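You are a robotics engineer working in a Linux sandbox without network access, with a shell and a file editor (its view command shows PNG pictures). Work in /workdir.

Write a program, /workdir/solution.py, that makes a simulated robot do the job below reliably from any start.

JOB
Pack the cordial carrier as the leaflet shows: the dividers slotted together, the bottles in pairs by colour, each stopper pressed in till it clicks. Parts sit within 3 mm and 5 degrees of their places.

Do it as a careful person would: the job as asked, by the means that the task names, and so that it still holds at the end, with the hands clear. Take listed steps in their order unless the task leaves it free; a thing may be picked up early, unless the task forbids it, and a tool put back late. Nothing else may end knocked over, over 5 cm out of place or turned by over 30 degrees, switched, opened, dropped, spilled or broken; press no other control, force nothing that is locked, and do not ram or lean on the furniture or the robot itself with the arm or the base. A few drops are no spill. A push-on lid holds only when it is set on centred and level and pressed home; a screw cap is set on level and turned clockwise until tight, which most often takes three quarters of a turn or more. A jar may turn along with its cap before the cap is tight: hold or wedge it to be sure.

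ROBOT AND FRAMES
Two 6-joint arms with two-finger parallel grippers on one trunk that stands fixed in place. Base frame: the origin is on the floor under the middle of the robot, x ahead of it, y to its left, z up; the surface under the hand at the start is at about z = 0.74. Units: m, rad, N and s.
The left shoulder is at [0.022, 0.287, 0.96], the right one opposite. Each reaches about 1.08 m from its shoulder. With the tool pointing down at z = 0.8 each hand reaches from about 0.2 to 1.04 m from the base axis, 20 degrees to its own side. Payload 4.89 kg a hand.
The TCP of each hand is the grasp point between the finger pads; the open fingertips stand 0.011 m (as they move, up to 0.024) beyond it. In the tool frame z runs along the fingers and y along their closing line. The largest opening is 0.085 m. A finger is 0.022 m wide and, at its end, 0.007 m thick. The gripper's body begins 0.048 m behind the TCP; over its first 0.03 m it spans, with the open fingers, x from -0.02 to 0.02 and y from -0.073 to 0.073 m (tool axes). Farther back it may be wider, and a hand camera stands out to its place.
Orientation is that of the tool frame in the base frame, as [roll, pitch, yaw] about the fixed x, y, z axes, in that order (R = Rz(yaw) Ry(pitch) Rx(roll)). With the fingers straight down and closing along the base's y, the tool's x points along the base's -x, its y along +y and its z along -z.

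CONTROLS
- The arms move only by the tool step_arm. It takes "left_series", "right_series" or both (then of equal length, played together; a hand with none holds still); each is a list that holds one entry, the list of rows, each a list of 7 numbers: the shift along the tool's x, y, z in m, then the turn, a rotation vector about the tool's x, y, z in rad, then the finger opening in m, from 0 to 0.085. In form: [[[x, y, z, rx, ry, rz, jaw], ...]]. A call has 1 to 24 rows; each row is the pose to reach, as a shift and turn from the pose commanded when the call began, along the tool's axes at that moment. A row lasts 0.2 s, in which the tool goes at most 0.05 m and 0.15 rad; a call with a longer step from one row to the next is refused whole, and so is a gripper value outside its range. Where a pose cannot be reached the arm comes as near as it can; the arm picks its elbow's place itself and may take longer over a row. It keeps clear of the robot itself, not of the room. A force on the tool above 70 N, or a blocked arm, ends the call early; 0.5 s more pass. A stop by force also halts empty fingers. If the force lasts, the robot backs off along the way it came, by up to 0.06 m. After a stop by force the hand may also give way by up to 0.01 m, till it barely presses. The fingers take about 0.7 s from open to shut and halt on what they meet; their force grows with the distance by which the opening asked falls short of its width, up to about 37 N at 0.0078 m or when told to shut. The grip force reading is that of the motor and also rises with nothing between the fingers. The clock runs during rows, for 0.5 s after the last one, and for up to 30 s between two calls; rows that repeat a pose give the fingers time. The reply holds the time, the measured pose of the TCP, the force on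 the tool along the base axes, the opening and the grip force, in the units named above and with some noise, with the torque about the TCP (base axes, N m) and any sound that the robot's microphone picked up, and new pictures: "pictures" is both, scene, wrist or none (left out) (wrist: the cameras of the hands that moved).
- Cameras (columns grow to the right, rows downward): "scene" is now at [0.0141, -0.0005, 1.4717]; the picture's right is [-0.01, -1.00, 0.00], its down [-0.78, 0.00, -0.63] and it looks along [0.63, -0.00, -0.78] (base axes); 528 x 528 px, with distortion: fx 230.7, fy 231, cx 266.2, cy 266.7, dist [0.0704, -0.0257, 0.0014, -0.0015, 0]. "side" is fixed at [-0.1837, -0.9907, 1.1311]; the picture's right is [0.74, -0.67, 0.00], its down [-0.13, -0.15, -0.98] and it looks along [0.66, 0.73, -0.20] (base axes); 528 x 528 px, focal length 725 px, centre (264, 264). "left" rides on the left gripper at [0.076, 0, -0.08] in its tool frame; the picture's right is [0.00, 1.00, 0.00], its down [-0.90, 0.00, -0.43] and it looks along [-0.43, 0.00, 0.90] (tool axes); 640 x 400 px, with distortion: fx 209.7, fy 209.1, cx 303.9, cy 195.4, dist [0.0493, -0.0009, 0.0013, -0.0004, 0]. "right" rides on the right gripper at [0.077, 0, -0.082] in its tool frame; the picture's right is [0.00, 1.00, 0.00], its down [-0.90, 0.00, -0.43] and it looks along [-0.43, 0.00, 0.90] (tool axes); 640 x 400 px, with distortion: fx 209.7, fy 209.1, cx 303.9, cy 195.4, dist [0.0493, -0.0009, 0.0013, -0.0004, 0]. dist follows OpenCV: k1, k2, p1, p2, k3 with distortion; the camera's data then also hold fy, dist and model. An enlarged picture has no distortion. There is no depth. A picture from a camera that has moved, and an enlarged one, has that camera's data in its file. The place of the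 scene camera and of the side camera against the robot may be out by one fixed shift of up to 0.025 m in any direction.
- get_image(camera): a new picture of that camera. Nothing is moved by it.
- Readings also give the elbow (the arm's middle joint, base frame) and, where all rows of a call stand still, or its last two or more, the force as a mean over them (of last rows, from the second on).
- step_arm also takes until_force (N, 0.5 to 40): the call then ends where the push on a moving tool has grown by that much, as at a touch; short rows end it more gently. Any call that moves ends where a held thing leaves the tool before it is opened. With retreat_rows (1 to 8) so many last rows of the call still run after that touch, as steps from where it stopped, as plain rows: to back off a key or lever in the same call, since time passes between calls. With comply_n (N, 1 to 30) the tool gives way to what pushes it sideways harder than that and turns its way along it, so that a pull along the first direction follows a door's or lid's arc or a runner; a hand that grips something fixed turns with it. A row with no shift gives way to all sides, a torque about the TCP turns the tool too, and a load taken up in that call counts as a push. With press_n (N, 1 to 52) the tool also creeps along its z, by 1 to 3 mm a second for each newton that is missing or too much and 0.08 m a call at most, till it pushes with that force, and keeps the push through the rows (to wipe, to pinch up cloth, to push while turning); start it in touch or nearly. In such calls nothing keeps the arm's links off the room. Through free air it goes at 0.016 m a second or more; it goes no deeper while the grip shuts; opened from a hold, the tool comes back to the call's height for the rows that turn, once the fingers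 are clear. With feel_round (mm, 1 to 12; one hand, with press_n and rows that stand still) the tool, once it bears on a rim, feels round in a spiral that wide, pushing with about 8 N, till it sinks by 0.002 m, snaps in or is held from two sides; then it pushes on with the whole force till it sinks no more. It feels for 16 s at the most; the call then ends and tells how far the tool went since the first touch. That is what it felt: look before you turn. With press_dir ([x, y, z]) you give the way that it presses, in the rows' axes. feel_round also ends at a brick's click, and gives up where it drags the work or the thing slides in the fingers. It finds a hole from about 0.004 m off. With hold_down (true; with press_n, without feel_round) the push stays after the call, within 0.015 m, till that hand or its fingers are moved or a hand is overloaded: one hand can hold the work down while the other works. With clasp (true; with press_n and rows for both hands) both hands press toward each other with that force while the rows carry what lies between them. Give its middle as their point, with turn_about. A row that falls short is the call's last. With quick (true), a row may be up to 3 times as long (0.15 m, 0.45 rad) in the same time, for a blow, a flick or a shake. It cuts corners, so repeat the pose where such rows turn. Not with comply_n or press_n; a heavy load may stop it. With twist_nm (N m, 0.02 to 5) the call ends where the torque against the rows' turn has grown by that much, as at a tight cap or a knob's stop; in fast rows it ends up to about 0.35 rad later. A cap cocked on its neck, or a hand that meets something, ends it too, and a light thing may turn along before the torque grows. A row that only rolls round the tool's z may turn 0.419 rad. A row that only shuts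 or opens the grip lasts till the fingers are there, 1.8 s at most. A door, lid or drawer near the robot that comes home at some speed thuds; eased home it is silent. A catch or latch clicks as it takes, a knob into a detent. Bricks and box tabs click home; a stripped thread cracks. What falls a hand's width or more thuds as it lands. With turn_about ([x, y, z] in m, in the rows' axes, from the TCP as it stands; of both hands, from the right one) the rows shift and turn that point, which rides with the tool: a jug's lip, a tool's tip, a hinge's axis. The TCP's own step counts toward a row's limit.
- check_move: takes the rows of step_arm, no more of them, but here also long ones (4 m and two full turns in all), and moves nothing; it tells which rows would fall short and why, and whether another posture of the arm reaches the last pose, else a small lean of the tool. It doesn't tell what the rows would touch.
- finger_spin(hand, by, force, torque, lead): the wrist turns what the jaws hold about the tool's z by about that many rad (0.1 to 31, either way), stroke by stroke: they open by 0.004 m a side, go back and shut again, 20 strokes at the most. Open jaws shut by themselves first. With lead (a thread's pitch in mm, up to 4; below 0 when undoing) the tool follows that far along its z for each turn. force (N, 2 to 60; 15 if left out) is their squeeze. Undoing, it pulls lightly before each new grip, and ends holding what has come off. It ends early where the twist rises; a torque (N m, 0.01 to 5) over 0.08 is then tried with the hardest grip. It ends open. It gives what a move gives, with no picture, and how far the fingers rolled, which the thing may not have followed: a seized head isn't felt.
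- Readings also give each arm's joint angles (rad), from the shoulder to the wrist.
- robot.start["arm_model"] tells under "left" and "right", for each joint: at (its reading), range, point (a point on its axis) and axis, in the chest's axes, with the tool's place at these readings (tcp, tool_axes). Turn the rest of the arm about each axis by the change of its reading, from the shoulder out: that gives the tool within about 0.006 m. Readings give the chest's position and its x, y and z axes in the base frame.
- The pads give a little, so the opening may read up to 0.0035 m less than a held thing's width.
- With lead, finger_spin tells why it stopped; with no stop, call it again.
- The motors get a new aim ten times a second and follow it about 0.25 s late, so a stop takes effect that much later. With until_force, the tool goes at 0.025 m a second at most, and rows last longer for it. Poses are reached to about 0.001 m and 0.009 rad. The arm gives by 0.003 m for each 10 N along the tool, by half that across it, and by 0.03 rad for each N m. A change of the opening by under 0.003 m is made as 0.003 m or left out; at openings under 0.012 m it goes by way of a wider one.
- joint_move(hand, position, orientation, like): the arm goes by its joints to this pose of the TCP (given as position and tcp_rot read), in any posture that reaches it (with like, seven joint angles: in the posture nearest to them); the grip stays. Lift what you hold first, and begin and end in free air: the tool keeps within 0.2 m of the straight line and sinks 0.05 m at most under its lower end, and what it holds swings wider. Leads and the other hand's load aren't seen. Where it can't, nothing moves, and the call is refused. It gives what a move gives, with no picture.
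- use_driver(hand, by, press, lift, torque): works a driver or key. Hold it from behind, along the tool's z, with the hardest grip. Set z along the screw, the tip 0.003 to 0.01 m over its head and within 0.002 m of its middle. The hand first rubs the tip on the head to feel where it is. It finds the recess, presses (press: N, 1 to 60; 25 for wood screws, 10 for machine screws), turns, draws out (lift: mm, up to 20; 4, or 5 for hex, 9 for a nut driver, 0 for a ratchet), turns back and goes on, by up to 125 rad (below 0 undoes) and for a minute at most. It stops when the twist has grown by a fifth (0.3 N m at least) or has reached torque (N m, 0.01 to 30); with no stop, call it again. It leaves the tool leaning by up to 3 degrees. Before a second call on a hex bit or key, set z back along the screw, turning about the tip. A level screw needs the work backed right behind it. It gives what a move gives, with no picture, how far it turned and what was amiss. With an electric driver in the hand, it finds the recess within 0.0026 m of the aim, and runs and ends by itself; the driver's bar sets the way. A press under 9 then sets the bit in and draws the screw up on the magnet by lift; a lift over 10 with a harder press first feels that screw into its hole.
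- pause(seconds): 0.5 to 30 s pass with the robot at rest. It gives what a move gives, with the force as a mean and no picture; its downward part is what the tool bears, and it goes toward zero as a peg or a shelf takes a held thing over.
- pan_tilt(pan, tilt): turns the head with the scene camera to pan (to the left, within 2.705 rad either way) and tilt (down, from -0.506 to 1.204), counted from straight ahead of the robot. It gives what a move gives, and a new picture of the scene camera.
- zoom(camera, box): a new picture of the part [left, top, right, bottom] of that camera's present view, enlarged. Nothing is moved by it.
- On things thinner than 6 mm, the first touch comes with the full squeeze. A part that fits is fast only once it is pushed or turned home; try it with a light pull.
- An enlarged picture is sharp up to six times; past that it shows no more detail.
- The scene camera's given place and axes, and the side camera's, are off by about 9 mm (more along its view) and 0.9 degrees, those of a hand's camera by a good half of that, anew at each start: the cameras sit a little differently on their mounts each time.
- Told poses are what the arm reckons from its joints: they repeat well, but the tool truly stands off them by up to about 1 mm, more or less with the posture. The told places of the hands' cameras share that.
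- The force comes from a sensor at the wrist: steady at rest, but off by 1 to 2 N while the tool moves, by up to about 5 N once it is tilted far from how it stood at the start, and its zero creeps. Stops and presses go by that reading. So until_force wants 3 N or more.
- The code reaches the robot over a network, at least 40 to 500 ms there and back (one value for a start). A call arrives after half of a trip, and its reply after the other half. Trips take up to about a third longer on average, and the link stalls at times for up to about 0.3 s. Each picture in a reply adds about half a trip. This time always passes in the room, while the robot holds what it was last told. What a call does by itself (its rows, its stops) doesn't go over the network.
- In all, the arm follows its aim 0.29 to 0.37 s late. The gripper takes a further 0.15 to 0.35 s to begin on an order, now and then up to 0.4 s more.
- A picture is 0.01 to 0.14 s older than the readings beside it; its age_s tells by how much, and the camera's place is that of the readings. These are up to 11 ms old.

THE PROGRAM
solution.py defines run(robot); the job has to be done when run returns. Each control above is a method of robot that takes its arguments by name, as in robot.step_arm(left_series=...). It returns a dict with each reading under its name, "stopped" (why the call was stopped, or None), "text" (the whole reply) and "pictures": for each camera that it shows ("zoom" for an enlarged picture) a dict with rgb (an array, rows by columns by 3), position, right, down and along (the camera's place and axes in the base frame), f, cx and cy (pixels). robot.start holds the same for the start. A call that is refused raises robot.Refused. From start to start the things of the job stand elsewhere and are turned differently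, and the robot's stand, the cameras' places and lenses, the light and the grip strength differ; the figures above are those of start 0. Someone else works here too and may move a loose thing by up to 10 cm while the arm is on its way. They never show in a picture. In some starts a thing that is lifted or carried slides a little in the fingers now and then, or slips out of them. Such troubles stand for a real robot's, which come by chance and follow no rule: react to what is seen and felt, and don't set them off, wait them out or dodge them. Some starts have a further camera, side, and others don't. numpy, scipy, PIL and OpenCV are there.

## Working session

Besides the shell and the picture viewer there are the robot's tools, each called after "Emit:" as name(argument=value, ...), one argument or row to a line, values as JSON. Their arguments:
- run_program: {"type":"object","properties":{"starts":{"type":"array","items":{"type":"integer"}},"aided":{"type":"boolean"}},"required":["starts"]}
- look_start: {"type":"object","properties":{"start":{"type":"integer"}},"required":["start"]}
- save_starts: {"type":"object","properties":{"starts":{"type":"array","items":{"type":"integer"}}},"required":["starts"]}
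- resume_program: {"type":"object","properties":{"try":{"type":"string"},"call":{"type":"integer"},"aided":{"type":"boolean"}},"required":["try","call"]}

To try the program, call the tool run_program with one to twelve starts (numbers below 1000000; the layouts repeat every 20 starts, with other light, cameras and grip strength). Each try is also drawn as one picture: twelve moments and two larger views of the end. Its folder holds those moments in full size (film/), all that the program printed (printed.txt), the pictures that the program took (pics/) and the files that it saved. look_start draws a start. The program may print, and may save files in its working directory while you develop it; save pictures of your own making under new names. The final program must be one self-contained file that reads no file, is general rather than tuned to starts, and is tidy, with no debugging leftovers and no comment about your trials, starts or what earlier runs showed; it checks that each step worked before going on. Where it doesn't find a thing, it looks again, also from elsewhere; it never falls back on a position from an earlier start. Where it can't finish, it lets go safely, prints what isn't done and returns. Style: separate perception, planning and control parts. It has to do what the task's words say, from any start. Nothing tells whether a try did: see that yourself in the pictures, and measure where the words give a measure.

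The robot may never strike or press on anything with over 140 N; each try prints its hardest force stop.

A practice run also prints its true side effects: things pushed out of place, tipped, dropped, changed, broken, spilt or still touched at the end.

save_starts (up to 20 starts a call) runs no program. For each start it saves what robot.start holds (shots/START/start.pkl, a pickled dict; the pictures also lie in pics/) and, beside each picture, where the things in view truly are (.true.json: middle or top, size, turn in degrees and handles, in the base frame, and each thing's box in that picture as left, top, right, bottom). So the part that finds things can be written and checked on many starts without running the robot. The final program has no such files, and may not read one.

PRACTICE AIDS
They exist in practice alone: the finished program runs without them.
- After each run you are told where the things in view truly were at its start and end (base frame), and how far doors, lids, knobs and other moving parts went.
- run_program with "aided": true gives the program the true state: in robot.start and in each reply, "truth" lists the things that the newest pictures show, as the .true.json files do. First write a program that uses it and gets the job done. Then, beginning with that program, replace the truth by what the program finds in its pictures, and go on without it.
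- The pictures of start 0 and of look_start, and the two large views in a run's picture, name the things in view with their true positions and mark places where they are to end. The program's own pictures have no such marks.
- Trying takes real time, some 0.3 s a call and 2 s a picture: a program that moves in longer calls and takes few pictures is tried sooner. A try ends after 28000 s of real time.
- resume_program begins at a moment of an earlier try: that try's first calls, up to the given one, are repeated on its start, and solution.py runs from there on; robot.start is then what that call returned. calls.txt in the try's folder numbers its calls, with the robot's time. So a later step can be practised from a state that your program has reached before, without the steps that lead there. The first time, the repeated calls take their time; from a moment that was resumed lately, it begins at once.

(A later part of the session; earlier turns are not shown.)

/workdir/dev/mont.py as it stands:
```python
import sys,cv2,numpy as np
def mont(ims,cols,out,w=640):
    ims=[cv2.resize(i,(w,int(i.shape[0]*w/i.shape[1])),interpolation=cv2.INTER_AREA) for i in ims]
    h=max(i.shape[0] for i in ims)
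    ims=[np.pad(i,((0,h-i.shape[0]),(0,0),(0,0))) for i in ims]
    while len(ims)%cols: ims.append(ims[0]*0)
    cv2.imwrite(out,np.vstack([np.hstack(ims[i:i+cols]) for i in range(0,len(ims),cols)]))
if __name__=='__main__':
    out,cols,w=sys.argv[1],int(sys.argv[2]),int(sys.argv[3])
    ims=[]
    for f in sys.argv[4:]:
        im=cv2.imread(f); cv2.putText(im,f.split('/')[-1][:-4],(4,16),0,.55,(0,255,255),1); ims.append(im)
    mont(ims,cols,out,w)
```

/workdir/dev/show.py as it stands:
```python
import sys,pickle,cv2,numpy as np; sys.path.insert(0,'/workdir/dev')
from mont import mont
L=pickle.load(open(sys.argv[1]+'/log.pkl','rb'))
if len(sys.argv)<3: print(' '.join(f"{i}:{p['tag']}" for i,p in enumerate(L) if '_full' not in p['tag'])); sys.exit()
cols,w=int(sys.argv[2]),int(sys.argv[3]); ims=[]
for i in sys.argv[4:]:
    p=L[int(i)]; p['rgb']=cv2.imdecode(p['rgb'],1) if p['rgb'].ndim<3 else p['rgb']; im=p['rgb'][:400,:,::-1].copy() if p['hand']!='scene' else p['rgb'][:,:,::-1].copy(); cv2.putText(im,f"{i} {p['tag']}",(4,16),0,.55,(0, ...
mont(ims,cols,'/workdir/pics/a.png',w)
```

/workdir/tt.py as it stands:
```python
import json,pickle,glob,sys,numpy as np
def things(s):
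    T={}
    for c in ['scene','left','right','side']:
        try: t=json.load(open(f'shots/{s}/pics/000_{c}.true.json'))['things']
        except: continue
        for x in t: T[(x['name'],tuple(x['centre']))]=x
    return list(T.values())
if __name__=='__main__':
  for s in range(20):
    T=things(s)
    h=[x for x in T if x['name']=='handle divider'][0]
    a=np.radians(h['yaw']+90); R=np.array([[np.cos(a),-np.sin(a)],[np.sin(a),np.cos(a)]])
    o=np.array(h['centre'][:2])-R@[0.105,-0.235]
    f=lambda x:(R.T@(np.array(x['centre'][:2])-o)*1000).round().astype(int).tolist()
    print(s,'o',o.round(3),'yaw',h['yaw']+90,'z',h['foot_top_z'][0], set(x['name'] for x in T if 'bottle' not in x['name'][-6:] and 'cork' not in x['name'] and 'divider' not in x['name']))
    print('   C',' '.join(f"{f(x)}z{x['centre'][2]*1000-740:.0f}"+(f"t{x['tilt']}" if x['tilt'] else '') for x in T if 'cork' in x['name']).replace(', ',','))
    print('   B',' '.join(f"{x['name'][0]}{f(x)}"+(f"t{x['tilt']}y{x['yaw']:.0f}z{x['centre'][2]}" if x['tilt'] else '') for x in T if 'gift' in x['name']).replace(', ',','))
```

View /workdir/start0/pics/000_scene.png

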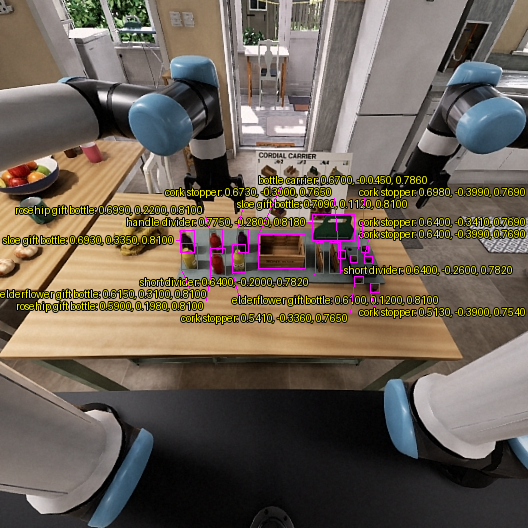

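```bash
cd /workdir && python tt.py && python -c "
import pickle,json
s=pickle.load(open('shots/0/start.pkl','rb'))
print(s.keys()); print(json.dumps(s['arm_model'])); print({k:(v if k!='rgb' else v.shape) for k,v in s['pictures']['scene'].items()})
"; python dev/show.py runs/008_start9
```

```text
0 o [ 0.67  -0.045] yaw 0.0 z 0.751 {'bottle carrier'}
   C [-157,-345]z14 [-129,-291]z25 [-30,-354]z29 [-30,-296]z29 [28,-354]z29 [3,-255]z25
   B e[-55,355] e[-60,165] r[-80,243] r[29,265] s[23,380] s[39,157]
1 o [ 0.82  -0.045] yaw 0.0 z 0.751 set()
   C [-174,-372]z14 [-144,-299]z14 [-30,-354]z29 [-30,-296]z29 [6,-393]z25 [78,-313]z23t90
   B e[-79,396] e[-60,165] r[-55,233] r[72,241] s[30,393] s[50,165]
2 o [ 0.72  -0.045] yaw 0.0 z 0.751 {'bottle carrier'}
   C [-157,-382]z14t180 [-79,-260]z25 [-24,-448]z14t180 [-30,-296]z29 [77,-351]z23t90 [28,-296]z29
   B e[-49,363] e[-75,179] r[-60,250] r[15,260] s[50,335] s[50,165]
3 o [0.62  0.055] yaw 0.0 z 0.751 {'cordial carrier board'}
   C [-88,-383]z25 [-170,-283]z14 [-6,-443]z12t90 [-40,-259]z25 [34,-390]z25 [40,-251]z25
   B e[-61,383] e[-67,184] r[-76,266] r[34,251] s[50,335] s[50,165]
4 o [ 0.62  -0.095] yaw 0.0 z 0.751 {'bottle carrier'}
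   C [-165,-352]z14 [-122,-252]z25 [-37,-396]z25 [7,-254]z25 [22,-409]z14 [66,-297]z25
   B e[-42,392] e[-60,165] r[-60,250] r[34,293] s[47,475]t90y-180z0.763 s[63,200]
5 o [0.72  0.005] yaw 0.0 z 0.751 {'bottle carrier'}
   C [-160,-385]z14 [-143,-301]z11t67 [-26,-385]z25 [-30,-296]z29 [-18,-453]z11t67 [24,-249]z23t90
   B e[-60,335] e[-83,161] r[-60,250] r[86,233] s[80,338] s[50,165]
6 o [0.67  0.005] yaw 0.0 z 0.751 {'bottle carrier'}
   C [-145,-388]z14 [-158,-266]z14 [-22,-399]z25 [5,-264]z25 [58,-365]z25 [66,-291]z25
   B e[-43,353] e[-60,165] r[-60,250] r[74,256] s[67,352] s[79,152]
7 o [ 0.67  -0.045] yaw 0.0 z 0.751 {'bottle carrier'}
   C [-119,-380]z25 [-155,-251]z14 [-30,-354]z29 [-30,-296]z29 [52,-387]z25 [28,-296]z29
   B e[-60,335] e[-60,165] r[-60,250] r[50,250] s[29,399] s[65,172]
8 o [0.62  0.105] yaw 0.0 z 0.751 {'bottle carrier'}
   C [-147,-347]z14 [-79,-248]z23t90 [-30,-354]z29 [-23,-252]z25 [33,-385]z25 [28,-296]z29
   B e[-48,328] e[-77,188] r[-60,250] r[63,265] s[32,368] s[75,156]
9 o [0.77  0.055] yaw 0.0 z 0.751 {'bottle carrier'}
   C [-140,-343]z15t107 [-141,-287]z14 [-30,-354]z29 [-30,-296]z29 [74,-389]z25 [28,-296]z29
   B e[-76,336] e[-60,165] r[-60,250] r[90,238] s[20,352] s[64,147]
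10 o [0.72  0.055] yaw 0.0 z 0.751 {'bottle carrier'}
   C [-184,-353]z14 [-80,-256]z25 [-37,-391]z25 [-30,-296]z29 [28,-354]z29 [28,-296]z29
   B e[-76,399] e[-51,176] r[-60,250] r[50,250] s[35,376] s[28,150]
11 o [ 0.77  -0.095] yaw 0.0 z 0.751 {'bottle carrier'}
   C [-165,-378]z14 [-145,-284]z14 [-30,-354]z29 [-30,-296]z29 [9,-409]z14 [28,-296]z29
   B e[-41,348] e[-59,142] r[-55,238] r[46,236] s[79,331] s[50,165]
12 o [ 0.77  -0.045] yaw 0.0 z 0.751 {'bottle carrier'}
   C [-61,-398]z25 [-151,-338]z14 [-30,-354]z29 [-30,-296]z29 [57,-409]z14 [59,-293]z25
   B e[-85,366] e[-80,169] r[-73,265] r[18,258] s[51,473]t90y1z0.763 s[30,143]
13 o [0.67  0.005] yaw 0.0 z 0.751 {'bottle carrier'}
   C [-148,-322]z14 [-150,-274]z12t90 [-30,-354]z29 [-30,-296]z29 [39,-395]z25 [28,-296]z29
   B e[-85,367] e[-76,163] r[-70,268] r[22,230] s[78,349] s[18,129]
14 o [0.82  0.005] yaw 0.0 z 0.751 {'bottle carrier'}
   C [-149,-403]z14 [-150,-298]z14 [-15,-446]z12t90 [-30,-296]z29 [48,-426]z11t67 [28,-296]z29
   B e[-60,335] e[-60,165] r[-60,250] r[50,250] s[68,318] s[50,165]
15 o [0.77  0.005] yaw 0.0 z 0.751 {'bottle carrier'}
   C [-187,-364]z14 [-154,-274]z14 [-30,-354]z29 [-27,-249]z23t90 [11,-420]z12t90 [28,-296]z29
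   B e[-77,366] e[-71,175] r[-60,250] r[50,250] s[27,324] s[30,180]
16 o [0.72  0.005] yaw 0.0 z 0.751 {'bottle carrier'}
   C [-160,-355]z14 [-155,-295]z14 [-30,-354]z29 [-30,-296]z29 [72,-357]z25 [28,-296]z29
   B e[-60,335] e[-60,165] r[-75,249] r[22,236] s[85,318] s[26,165]
17 o [0.72  0.005] yaw 0.0 z 0.751 {'bottle carrier'}
   C [-74,-391]z25 [-163,-334]z14 [-30,-354]z29 [-30,-296]z29 [32,-384]z25 [31,-265]z25
   B e[-60,335] e[-60,165] r[-60,250] r[33,270] s[83,382] s[28,139]
18 o [0.62  0.105] yaw 0.0 z 0.751 {'bottle carrier'}
   C [-148,-410]z14 [-145,-273]z11t68 [-30,-354]z29 [-30,-296]z29 [38,-409]z14 [37,-249]z23t90
   B e[-79,466]t90y0z0.763 e[-81,163] r[-60,250] r[80,237] s[20,331] s[78,167]
19 o [0.82  0.005] yaw 0.0 z 0.751 set()
   C [-121,-329]z25 [-151,-254]z14 [-21,-395]z25 [-30,-296]z29 [28,-354]z29 [28,-296]z29
   B e[-45,468]t90y-179z0.763 e[-76,187] r[-60,250] r[50,250] s[50,335] s[50,165]
dict_keys(['stopped', 'text', 'time', 'left_position', 'left_tcp_rot', 'left_contact_force', 'left_ft_torque', 'left_width', 'left_grip_force', 'left_joint angles', 'left_elbow', 'right_position', 'right_tcp_rot', 'right_contact_force', 'right_ft_torque', 'right_width', 'right_grip_force', 'right_joint angles', 'right_elbow', 'chest position', 'chest axes', 'head pan, tilt', 'pictures', 'arm_model'])
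{"left": {"at": [0.27559, 0.11868, 0.0, 1.59383, 1.71287, 1.5708, 0.27541], "range": [[-2.96706, 2.96706], [-1.65806, 1.95477], [0.0, 0.0], [0.03491, 2.86234], [-1.15192, 4.76475], [-2.96706, 2.96706], [-3.05433, 3.05433]], "point": [[0.06, 0.42, 0.0], [0.0225, 0.2872, 0.0], [0.0225, 0.2872, 0.0], [0.1065, 0.3996, 0.422], [0.48, 0.294, 0.3666], [0.4454, 0.1718, 0.3666], [0.5417, 0.1446, 0.2667]], "axis": [[0.0, 0.0, -1.0], [0.272, 0.9623, 0.0], [0.0, 0.0, 0.0], [0.272, 0.9623, 0.0], [-0.272, -0.9623, 0.0], [0.9623, -0.272, 0.0004], [-0.0004, 0.0, 1.0]], "slides": [false, false, false, false, false, false, false], "tcp": [0.5417, 0.1446, 0.1246], "tool_axes": [[-1.0, 0.0001, -0.0004], [0.0001, 1.0, 0.0], [0.0004, 0.0, -1.0]]}, "right": {"at": [-0.16493, 0.04782, 0.0, 1.69279, 1.74044, 1.57481, -0.16755], "range": [[-2.96706, 2.96706], [-1.65806, 1.95477], [0.0, 0.0], [0.03491, 2.86234], [-1.15192, 4.76475], [-2.96706, 2.96706], [-3.05433, 3.05433]], "point": [[0.06, -0.42, 0.0], [0.0827, -0.2839, 0.0], [0.0827, -0.2839, 0.0], [0.0812, -0.4164, 0.4245], [0.4623, -0.4799, 0.3583], [0.4832, -0.3546, 0.3583], [0.5817, -0.3714, 0.2583]], "axis": [[0.0, 0.0, 1.0], [0.1642, 0.9864, 0.0], [0.0, 0.0, 0.0], [0.1642, 0.9864, 0.0], [-0.1642, -0.9864, 0.0], [-0.9864, 0.1642, 0.0001], [-0.0008, -0.0039, -1.0]], "slides": [false, false, false, false, false, false, false], "tcp": [0.5816, -0.372, 0.1162], "tool_axes": [[-1.0, -0.0026, 0.0008], [-0.0026, 1.0, -0.0039], [-0.0008, -0.0039, -1.0]]}}
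{'position': array([ 1.4100e-02, -5.0000e-04,  1.4717e+00]), 'right': array([-0.005, -1.   ,  0.   ]), 'down': array([-0.7754,  0.0039, -0.6315]), 'along': array([ 0.6315, -0.0032, -0.7754]), 'f': 230.7, 'cx': 266.2, 'cy': 266.7, 'fy': 231.0, 'dist': array([ 0.0704, -0.0257,  0.0014, -0.0015,  0.    ]), 'model': 'radial', 'age_s': 0.103, 'rgb': (528, 528, 3)}
0:wide 1:cal 2:cal 3:cal 4:cal 5:cal 6:survey 7:survey 8:wide 9:cal 10:cal 11:cal 12:cal 13:cal 14:survey 15:survey 16:cork_a 17:cork_b 18:cork_a 19:cork_b 20:cork_a 21:cork_b 22:cork_a 23:cork_b 24:cork_a 25:cork_b 26:cork_a 27:cork_b 28:short_pre 29:short_held 30:short_pre 31:short_held 32:handle_pre 33:handle_held 34:divs 35:elder_pre 36:elder_held
```

```bash
cd /workdir && for r in runs/006* runs/008*; do echo $r; python dev/show.py $r | tr ' ' '\n' | tail -n +17 | tr '\n' ' ' | cut -c1-900; echo; done; python dev/show.py runs/008_start5 3 640 0 1 4 6 7 8 14 15 34
```

```text
runs/006_start2
16:cork_a 17:cork_b 18:cork_a 19:cork_b 20:cork_a 21:cork_b 22:cork_a 23:cork_b 24:cork_a 25:cork_b 26:cork_a 27:cork_b 28:short_pre 29:short_held 30:short_pre 31:short_held 32:handle_pre 33:handle_held 34:divs 35:elder_pre 36:elder_held 37:elder_pre 38:elder_held 39:rose_pre 40:rose_held 41:rose_pre 42:rose_held 43:sloe_pre 44:sloe_held 45:sloe_pre 46:sloe_held 47:mouths 48:full 49:cork_pre 50:mouth 51:cork_held 52:cork_pre 53:mouth 54:cork_held 55:cork_pre 56:mouth 57:cork_held 58:end 59:end 60:leaf 

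runs/006_start4
16:survey 17:survey 18:cork_a 19:cork_b 20:cork_a 21:cork_b 22:cork_a 23:cork_b 24:cork_a 25:cork_b 26:cork_a 27:cork_b 28:cork_a 29:cork_b 30:short_pre 31:short_held 32:short_pre 33:short_held 34:handle_pre 35:handle_held 36:divs 37:elder_pre 38:elder_held 39:elder_pre 40:elder_held 41:rose_pre 42:rose_held 43:rose_pre 44:rose_held 45:sloe_pre 46:sloe_held 47:mouths 48:full 49:cork_pre 50:mouth 51:cork_held 52:cork_pre 53:mouth 54:cork_held 55:cork_pre 56:mouth 57:cork_held 58:cork_pre 59:mouth 60:cork_held 61:cork_pre 62:mouth 63:cork_held 64:end 65:end 66:leaf 

runs/008_start14
16:cork_a 17:cork_b 18:cork_a 19:cork_b 20:cork_a 21:cork_b 22:cork_a 23:cork_b 24:cork_a 25:cork_b 26:cork_a 27:cork_b 28:short_pre 29:short_held 30:short_pre 31:short_held 32:handle_pre 33:handle_held 34:divs 35:elder_pre 36:elder_held 

runs/008_start18
16:survey 17:survey 18:cork_a 19:cork_b 20:cork_a 21:cork_b 22:cork_a 23:cork_b 24:cork_a 25:cork_b 26:cork_a 27:cork_b 28:cork_a 29:cork_b 30:short_pre 31:short_held 32:short_pre 33:short_held 34:handle_pre 35:handle_held 36:divs 37:elder_pre 38:elder_held 39:rose_pre 40:lost 41:rose_pre 42:rose_held 43:rose_pre 44:rose_held 45:sloe_pre 46:sloe_held 47:sloe_pre 48:sloe_held 49:mouths 50:full 51:cork_pre 52:mouth 53:cork_held 54:cork_pre 55:mouth 56:cork_held 57:cork_pre 58:mouth 59:cork_held 60:cork_pre 61:mouth 62:cork_held 63:end 64:end 65:hand 66:hand 67:hand 68:leaf 

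runs/008_start19
16:survey 17:survey 18:cork_a 19:cork_b 20:cork_a 21:cork_b 22:cork_a 23:cork_b 24:cork_a 25:cork_b 26:cork_a 27:cork_b 28:cork_a 29:cork_b 30:short_pre 31:short_held 32:short_pre 33:short_held 34:handle_pre 35:handle_held 36:divs 37:elder_pre 38:elder_held 

runs/008_start32
16:survey 17:survey 18:cork_a 19:cork_b 20:cork_a 21:cork_b 22:cork_a 23:cork_b 24:cork_a 25:cork_b 26:cork_a 27:cork_b 28:cork_a 29:cork_b 30:short_pre 31:short_held 32:short_pre 33:short_held 34:handle_pre 35:handle_held 36:divs 37:elder_pre 38:elder_held 39:elder_pre 40:elder_held 41:rose_pre 42:rose_held 43:rose_pre 44:rose_held 45:sloe_pre 46:sloe_held 47:mouths 48:full 49:cork_pre 50:mouth 51:cork_held 

runs/008_start35
16:cork_a 17:cork_b 18:cork_a 19:cork_b 20:cork_a 21:cork_b 22:cork_a 23:cork_b 24:cork_a 25:cork_b 26:cork_a 27:cork_b 28:short_pre 29:short_held 30:short_pre 31:short_held 32:handle_pre 33:handle_held 34:divs 35:elder_pre 36:elder_held 37:elder_pre 38:elder_held 39:rose_pre 40:rose_held 41:rose_pre 42:rose_held 43:sloe_pre 44:sloe_held 45:sloe_pre 46:sloe_held 47:mouths 48:full 49:cork_pre 50:mouth 51:cork_held 52:cork_pre 53:mouth 54:cork_held 55:cork_pre 56:mouth 57:cork_held 58:cork_pre 59:mouth 60:cork_held 61:end 62:end 63:hand 64:hand 65:hand 66:leaf 

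runs/008_start5
16:cork_a 17:cork_b 18:cork_a 19:cork_b 20:cork_a 21:cork_b 22:cork_a 23:cork_b 24:cork_a 25:cork_b 26:cork_a 27:cork_b 28:short_pre 29:short_held 30:short_pre 31:short_held 32:handle_pre 33:handle_held 34:divs 35:elder_pre 36:elder_held 37:elder_pre 38:elder_held 39:rose_pre 40:rose_held 41:rose_pre 42:rose_held 43:sloe_pre 44:sloe_held 45:sloe_pre 46:sloe_held 47:mouths 48:full 49:cork_pre 50:mouth 51:cork_held 52:cork_pre 53:mouth 54:cork_held 55:cork_pre 56:mouth 57:cork_held 58:end 59:end 60:leaf 

runs/008_start9
16:cork_a 17:cork_b 18:cork_a 19:cork_b 20:cork_a 21:cork_b 22:cork_a 23:cork_b 24:cork_a 25:cork_b 26:cork_a 27:cork_b 28:short_pre 29:short_held 30:short_pre 31:short_held 32:handle_pre 33:handle_held 34:divs 35:elder_pre 36:elder_held 
```

View /workdir/pics/a.png

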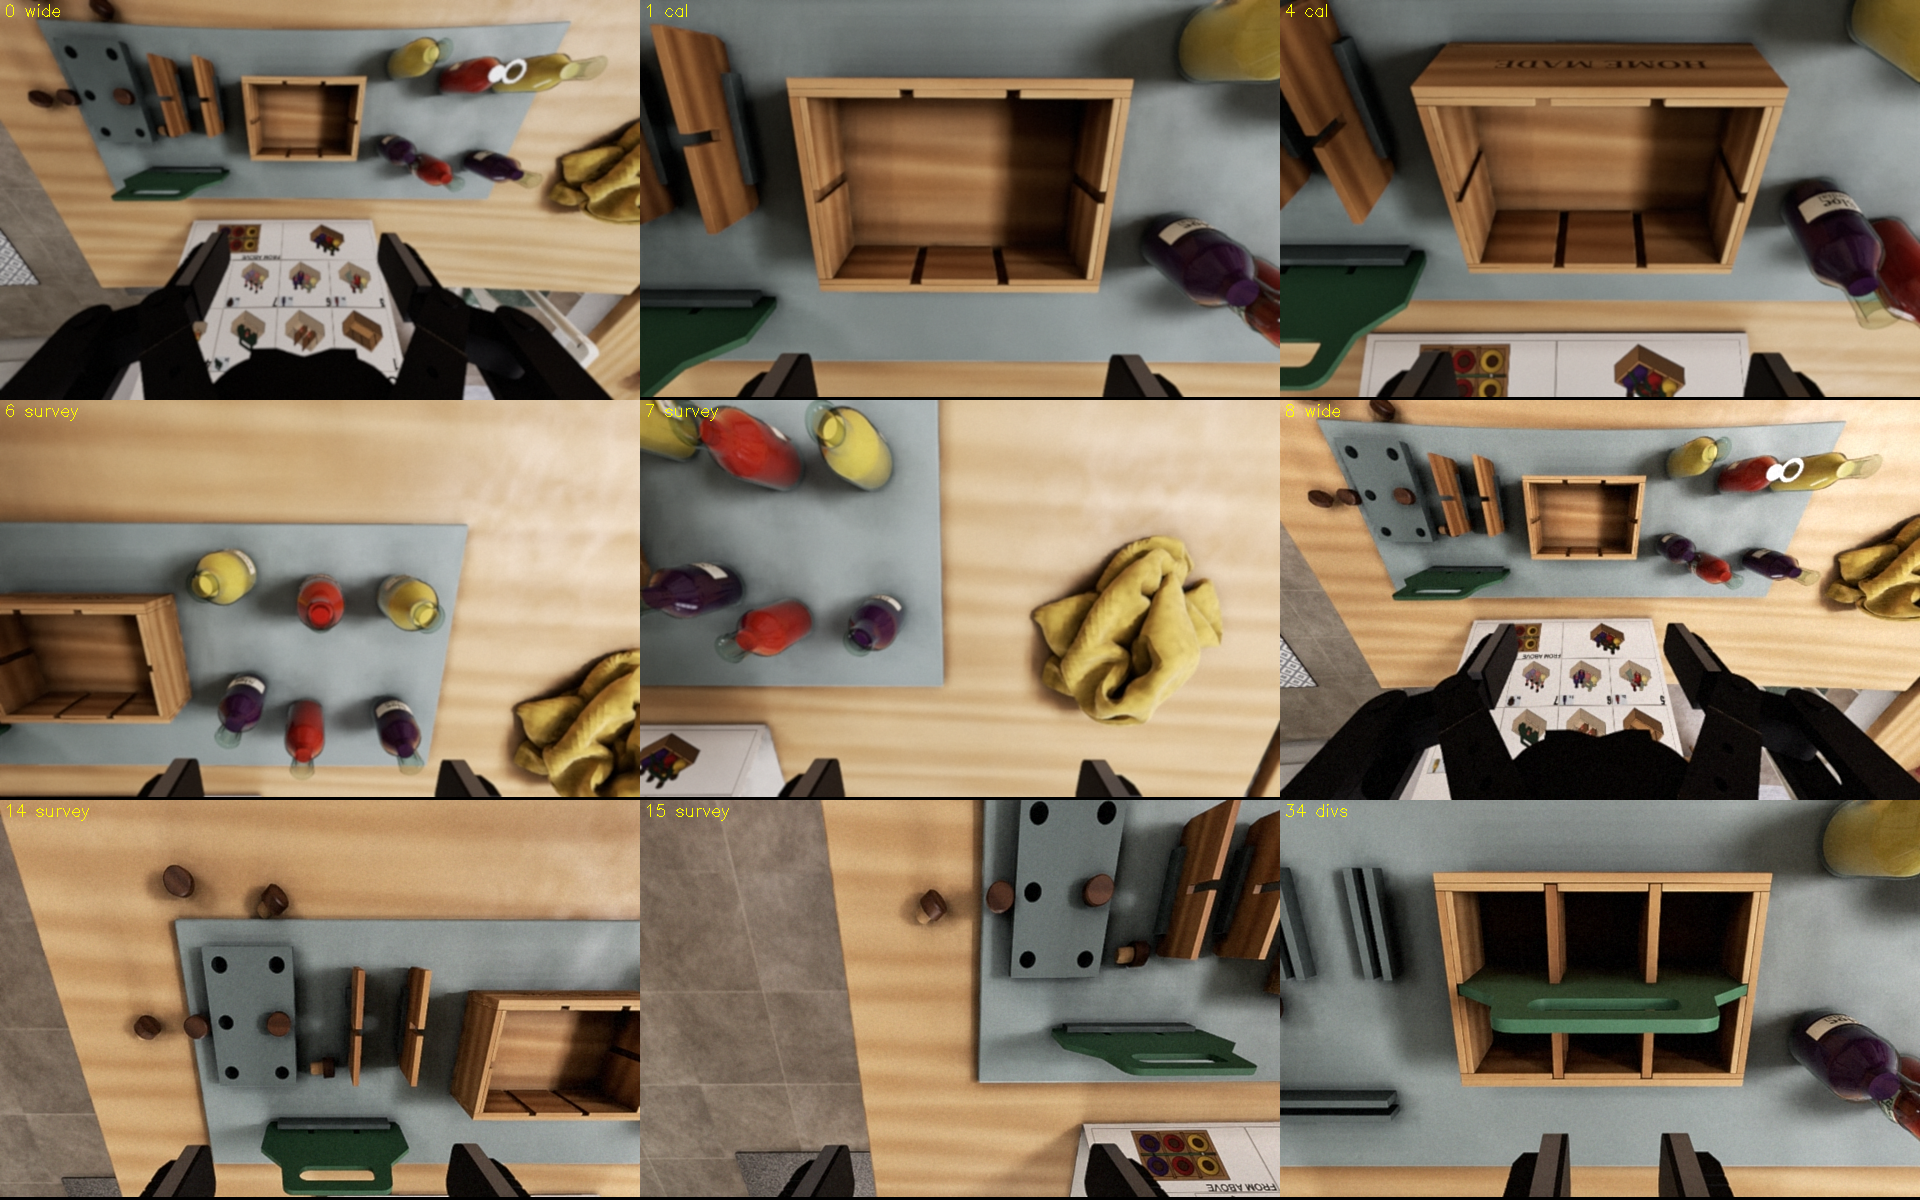

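```bash
cd /workdir && python dev/show.py runs/008_start5 4 480 16 17 18 19 20 21 22 23 24 25 26 27 28 29 32 33 && cp pics/a.png pics/b.png && python dev/show.py runs/008_start5 4 480 35 36 39 40 43 44 47 48 49 50 51 53 56 57 58 59 && cp pics/a.png pics/c.png && python - <<'E'
import pickle,cv2,sys,numpy as np
sys.path.insert(0,'dev')
from mont import mont
ims=[]
for r in ['006_start2','006_start4','008_start18','008_start35','008_start5']:
    L=pickle.load(open(f'runs/{r}/log.pkl','rb'))
    p=[p for p in L if p['tag']=='leaf'][0]
    ims.append(cv2.imdecode(p['rgb'],1)[...,::-1].copy())
mont(ims,3,'pics/a.png',528)
E
```

```text
(no output)
```

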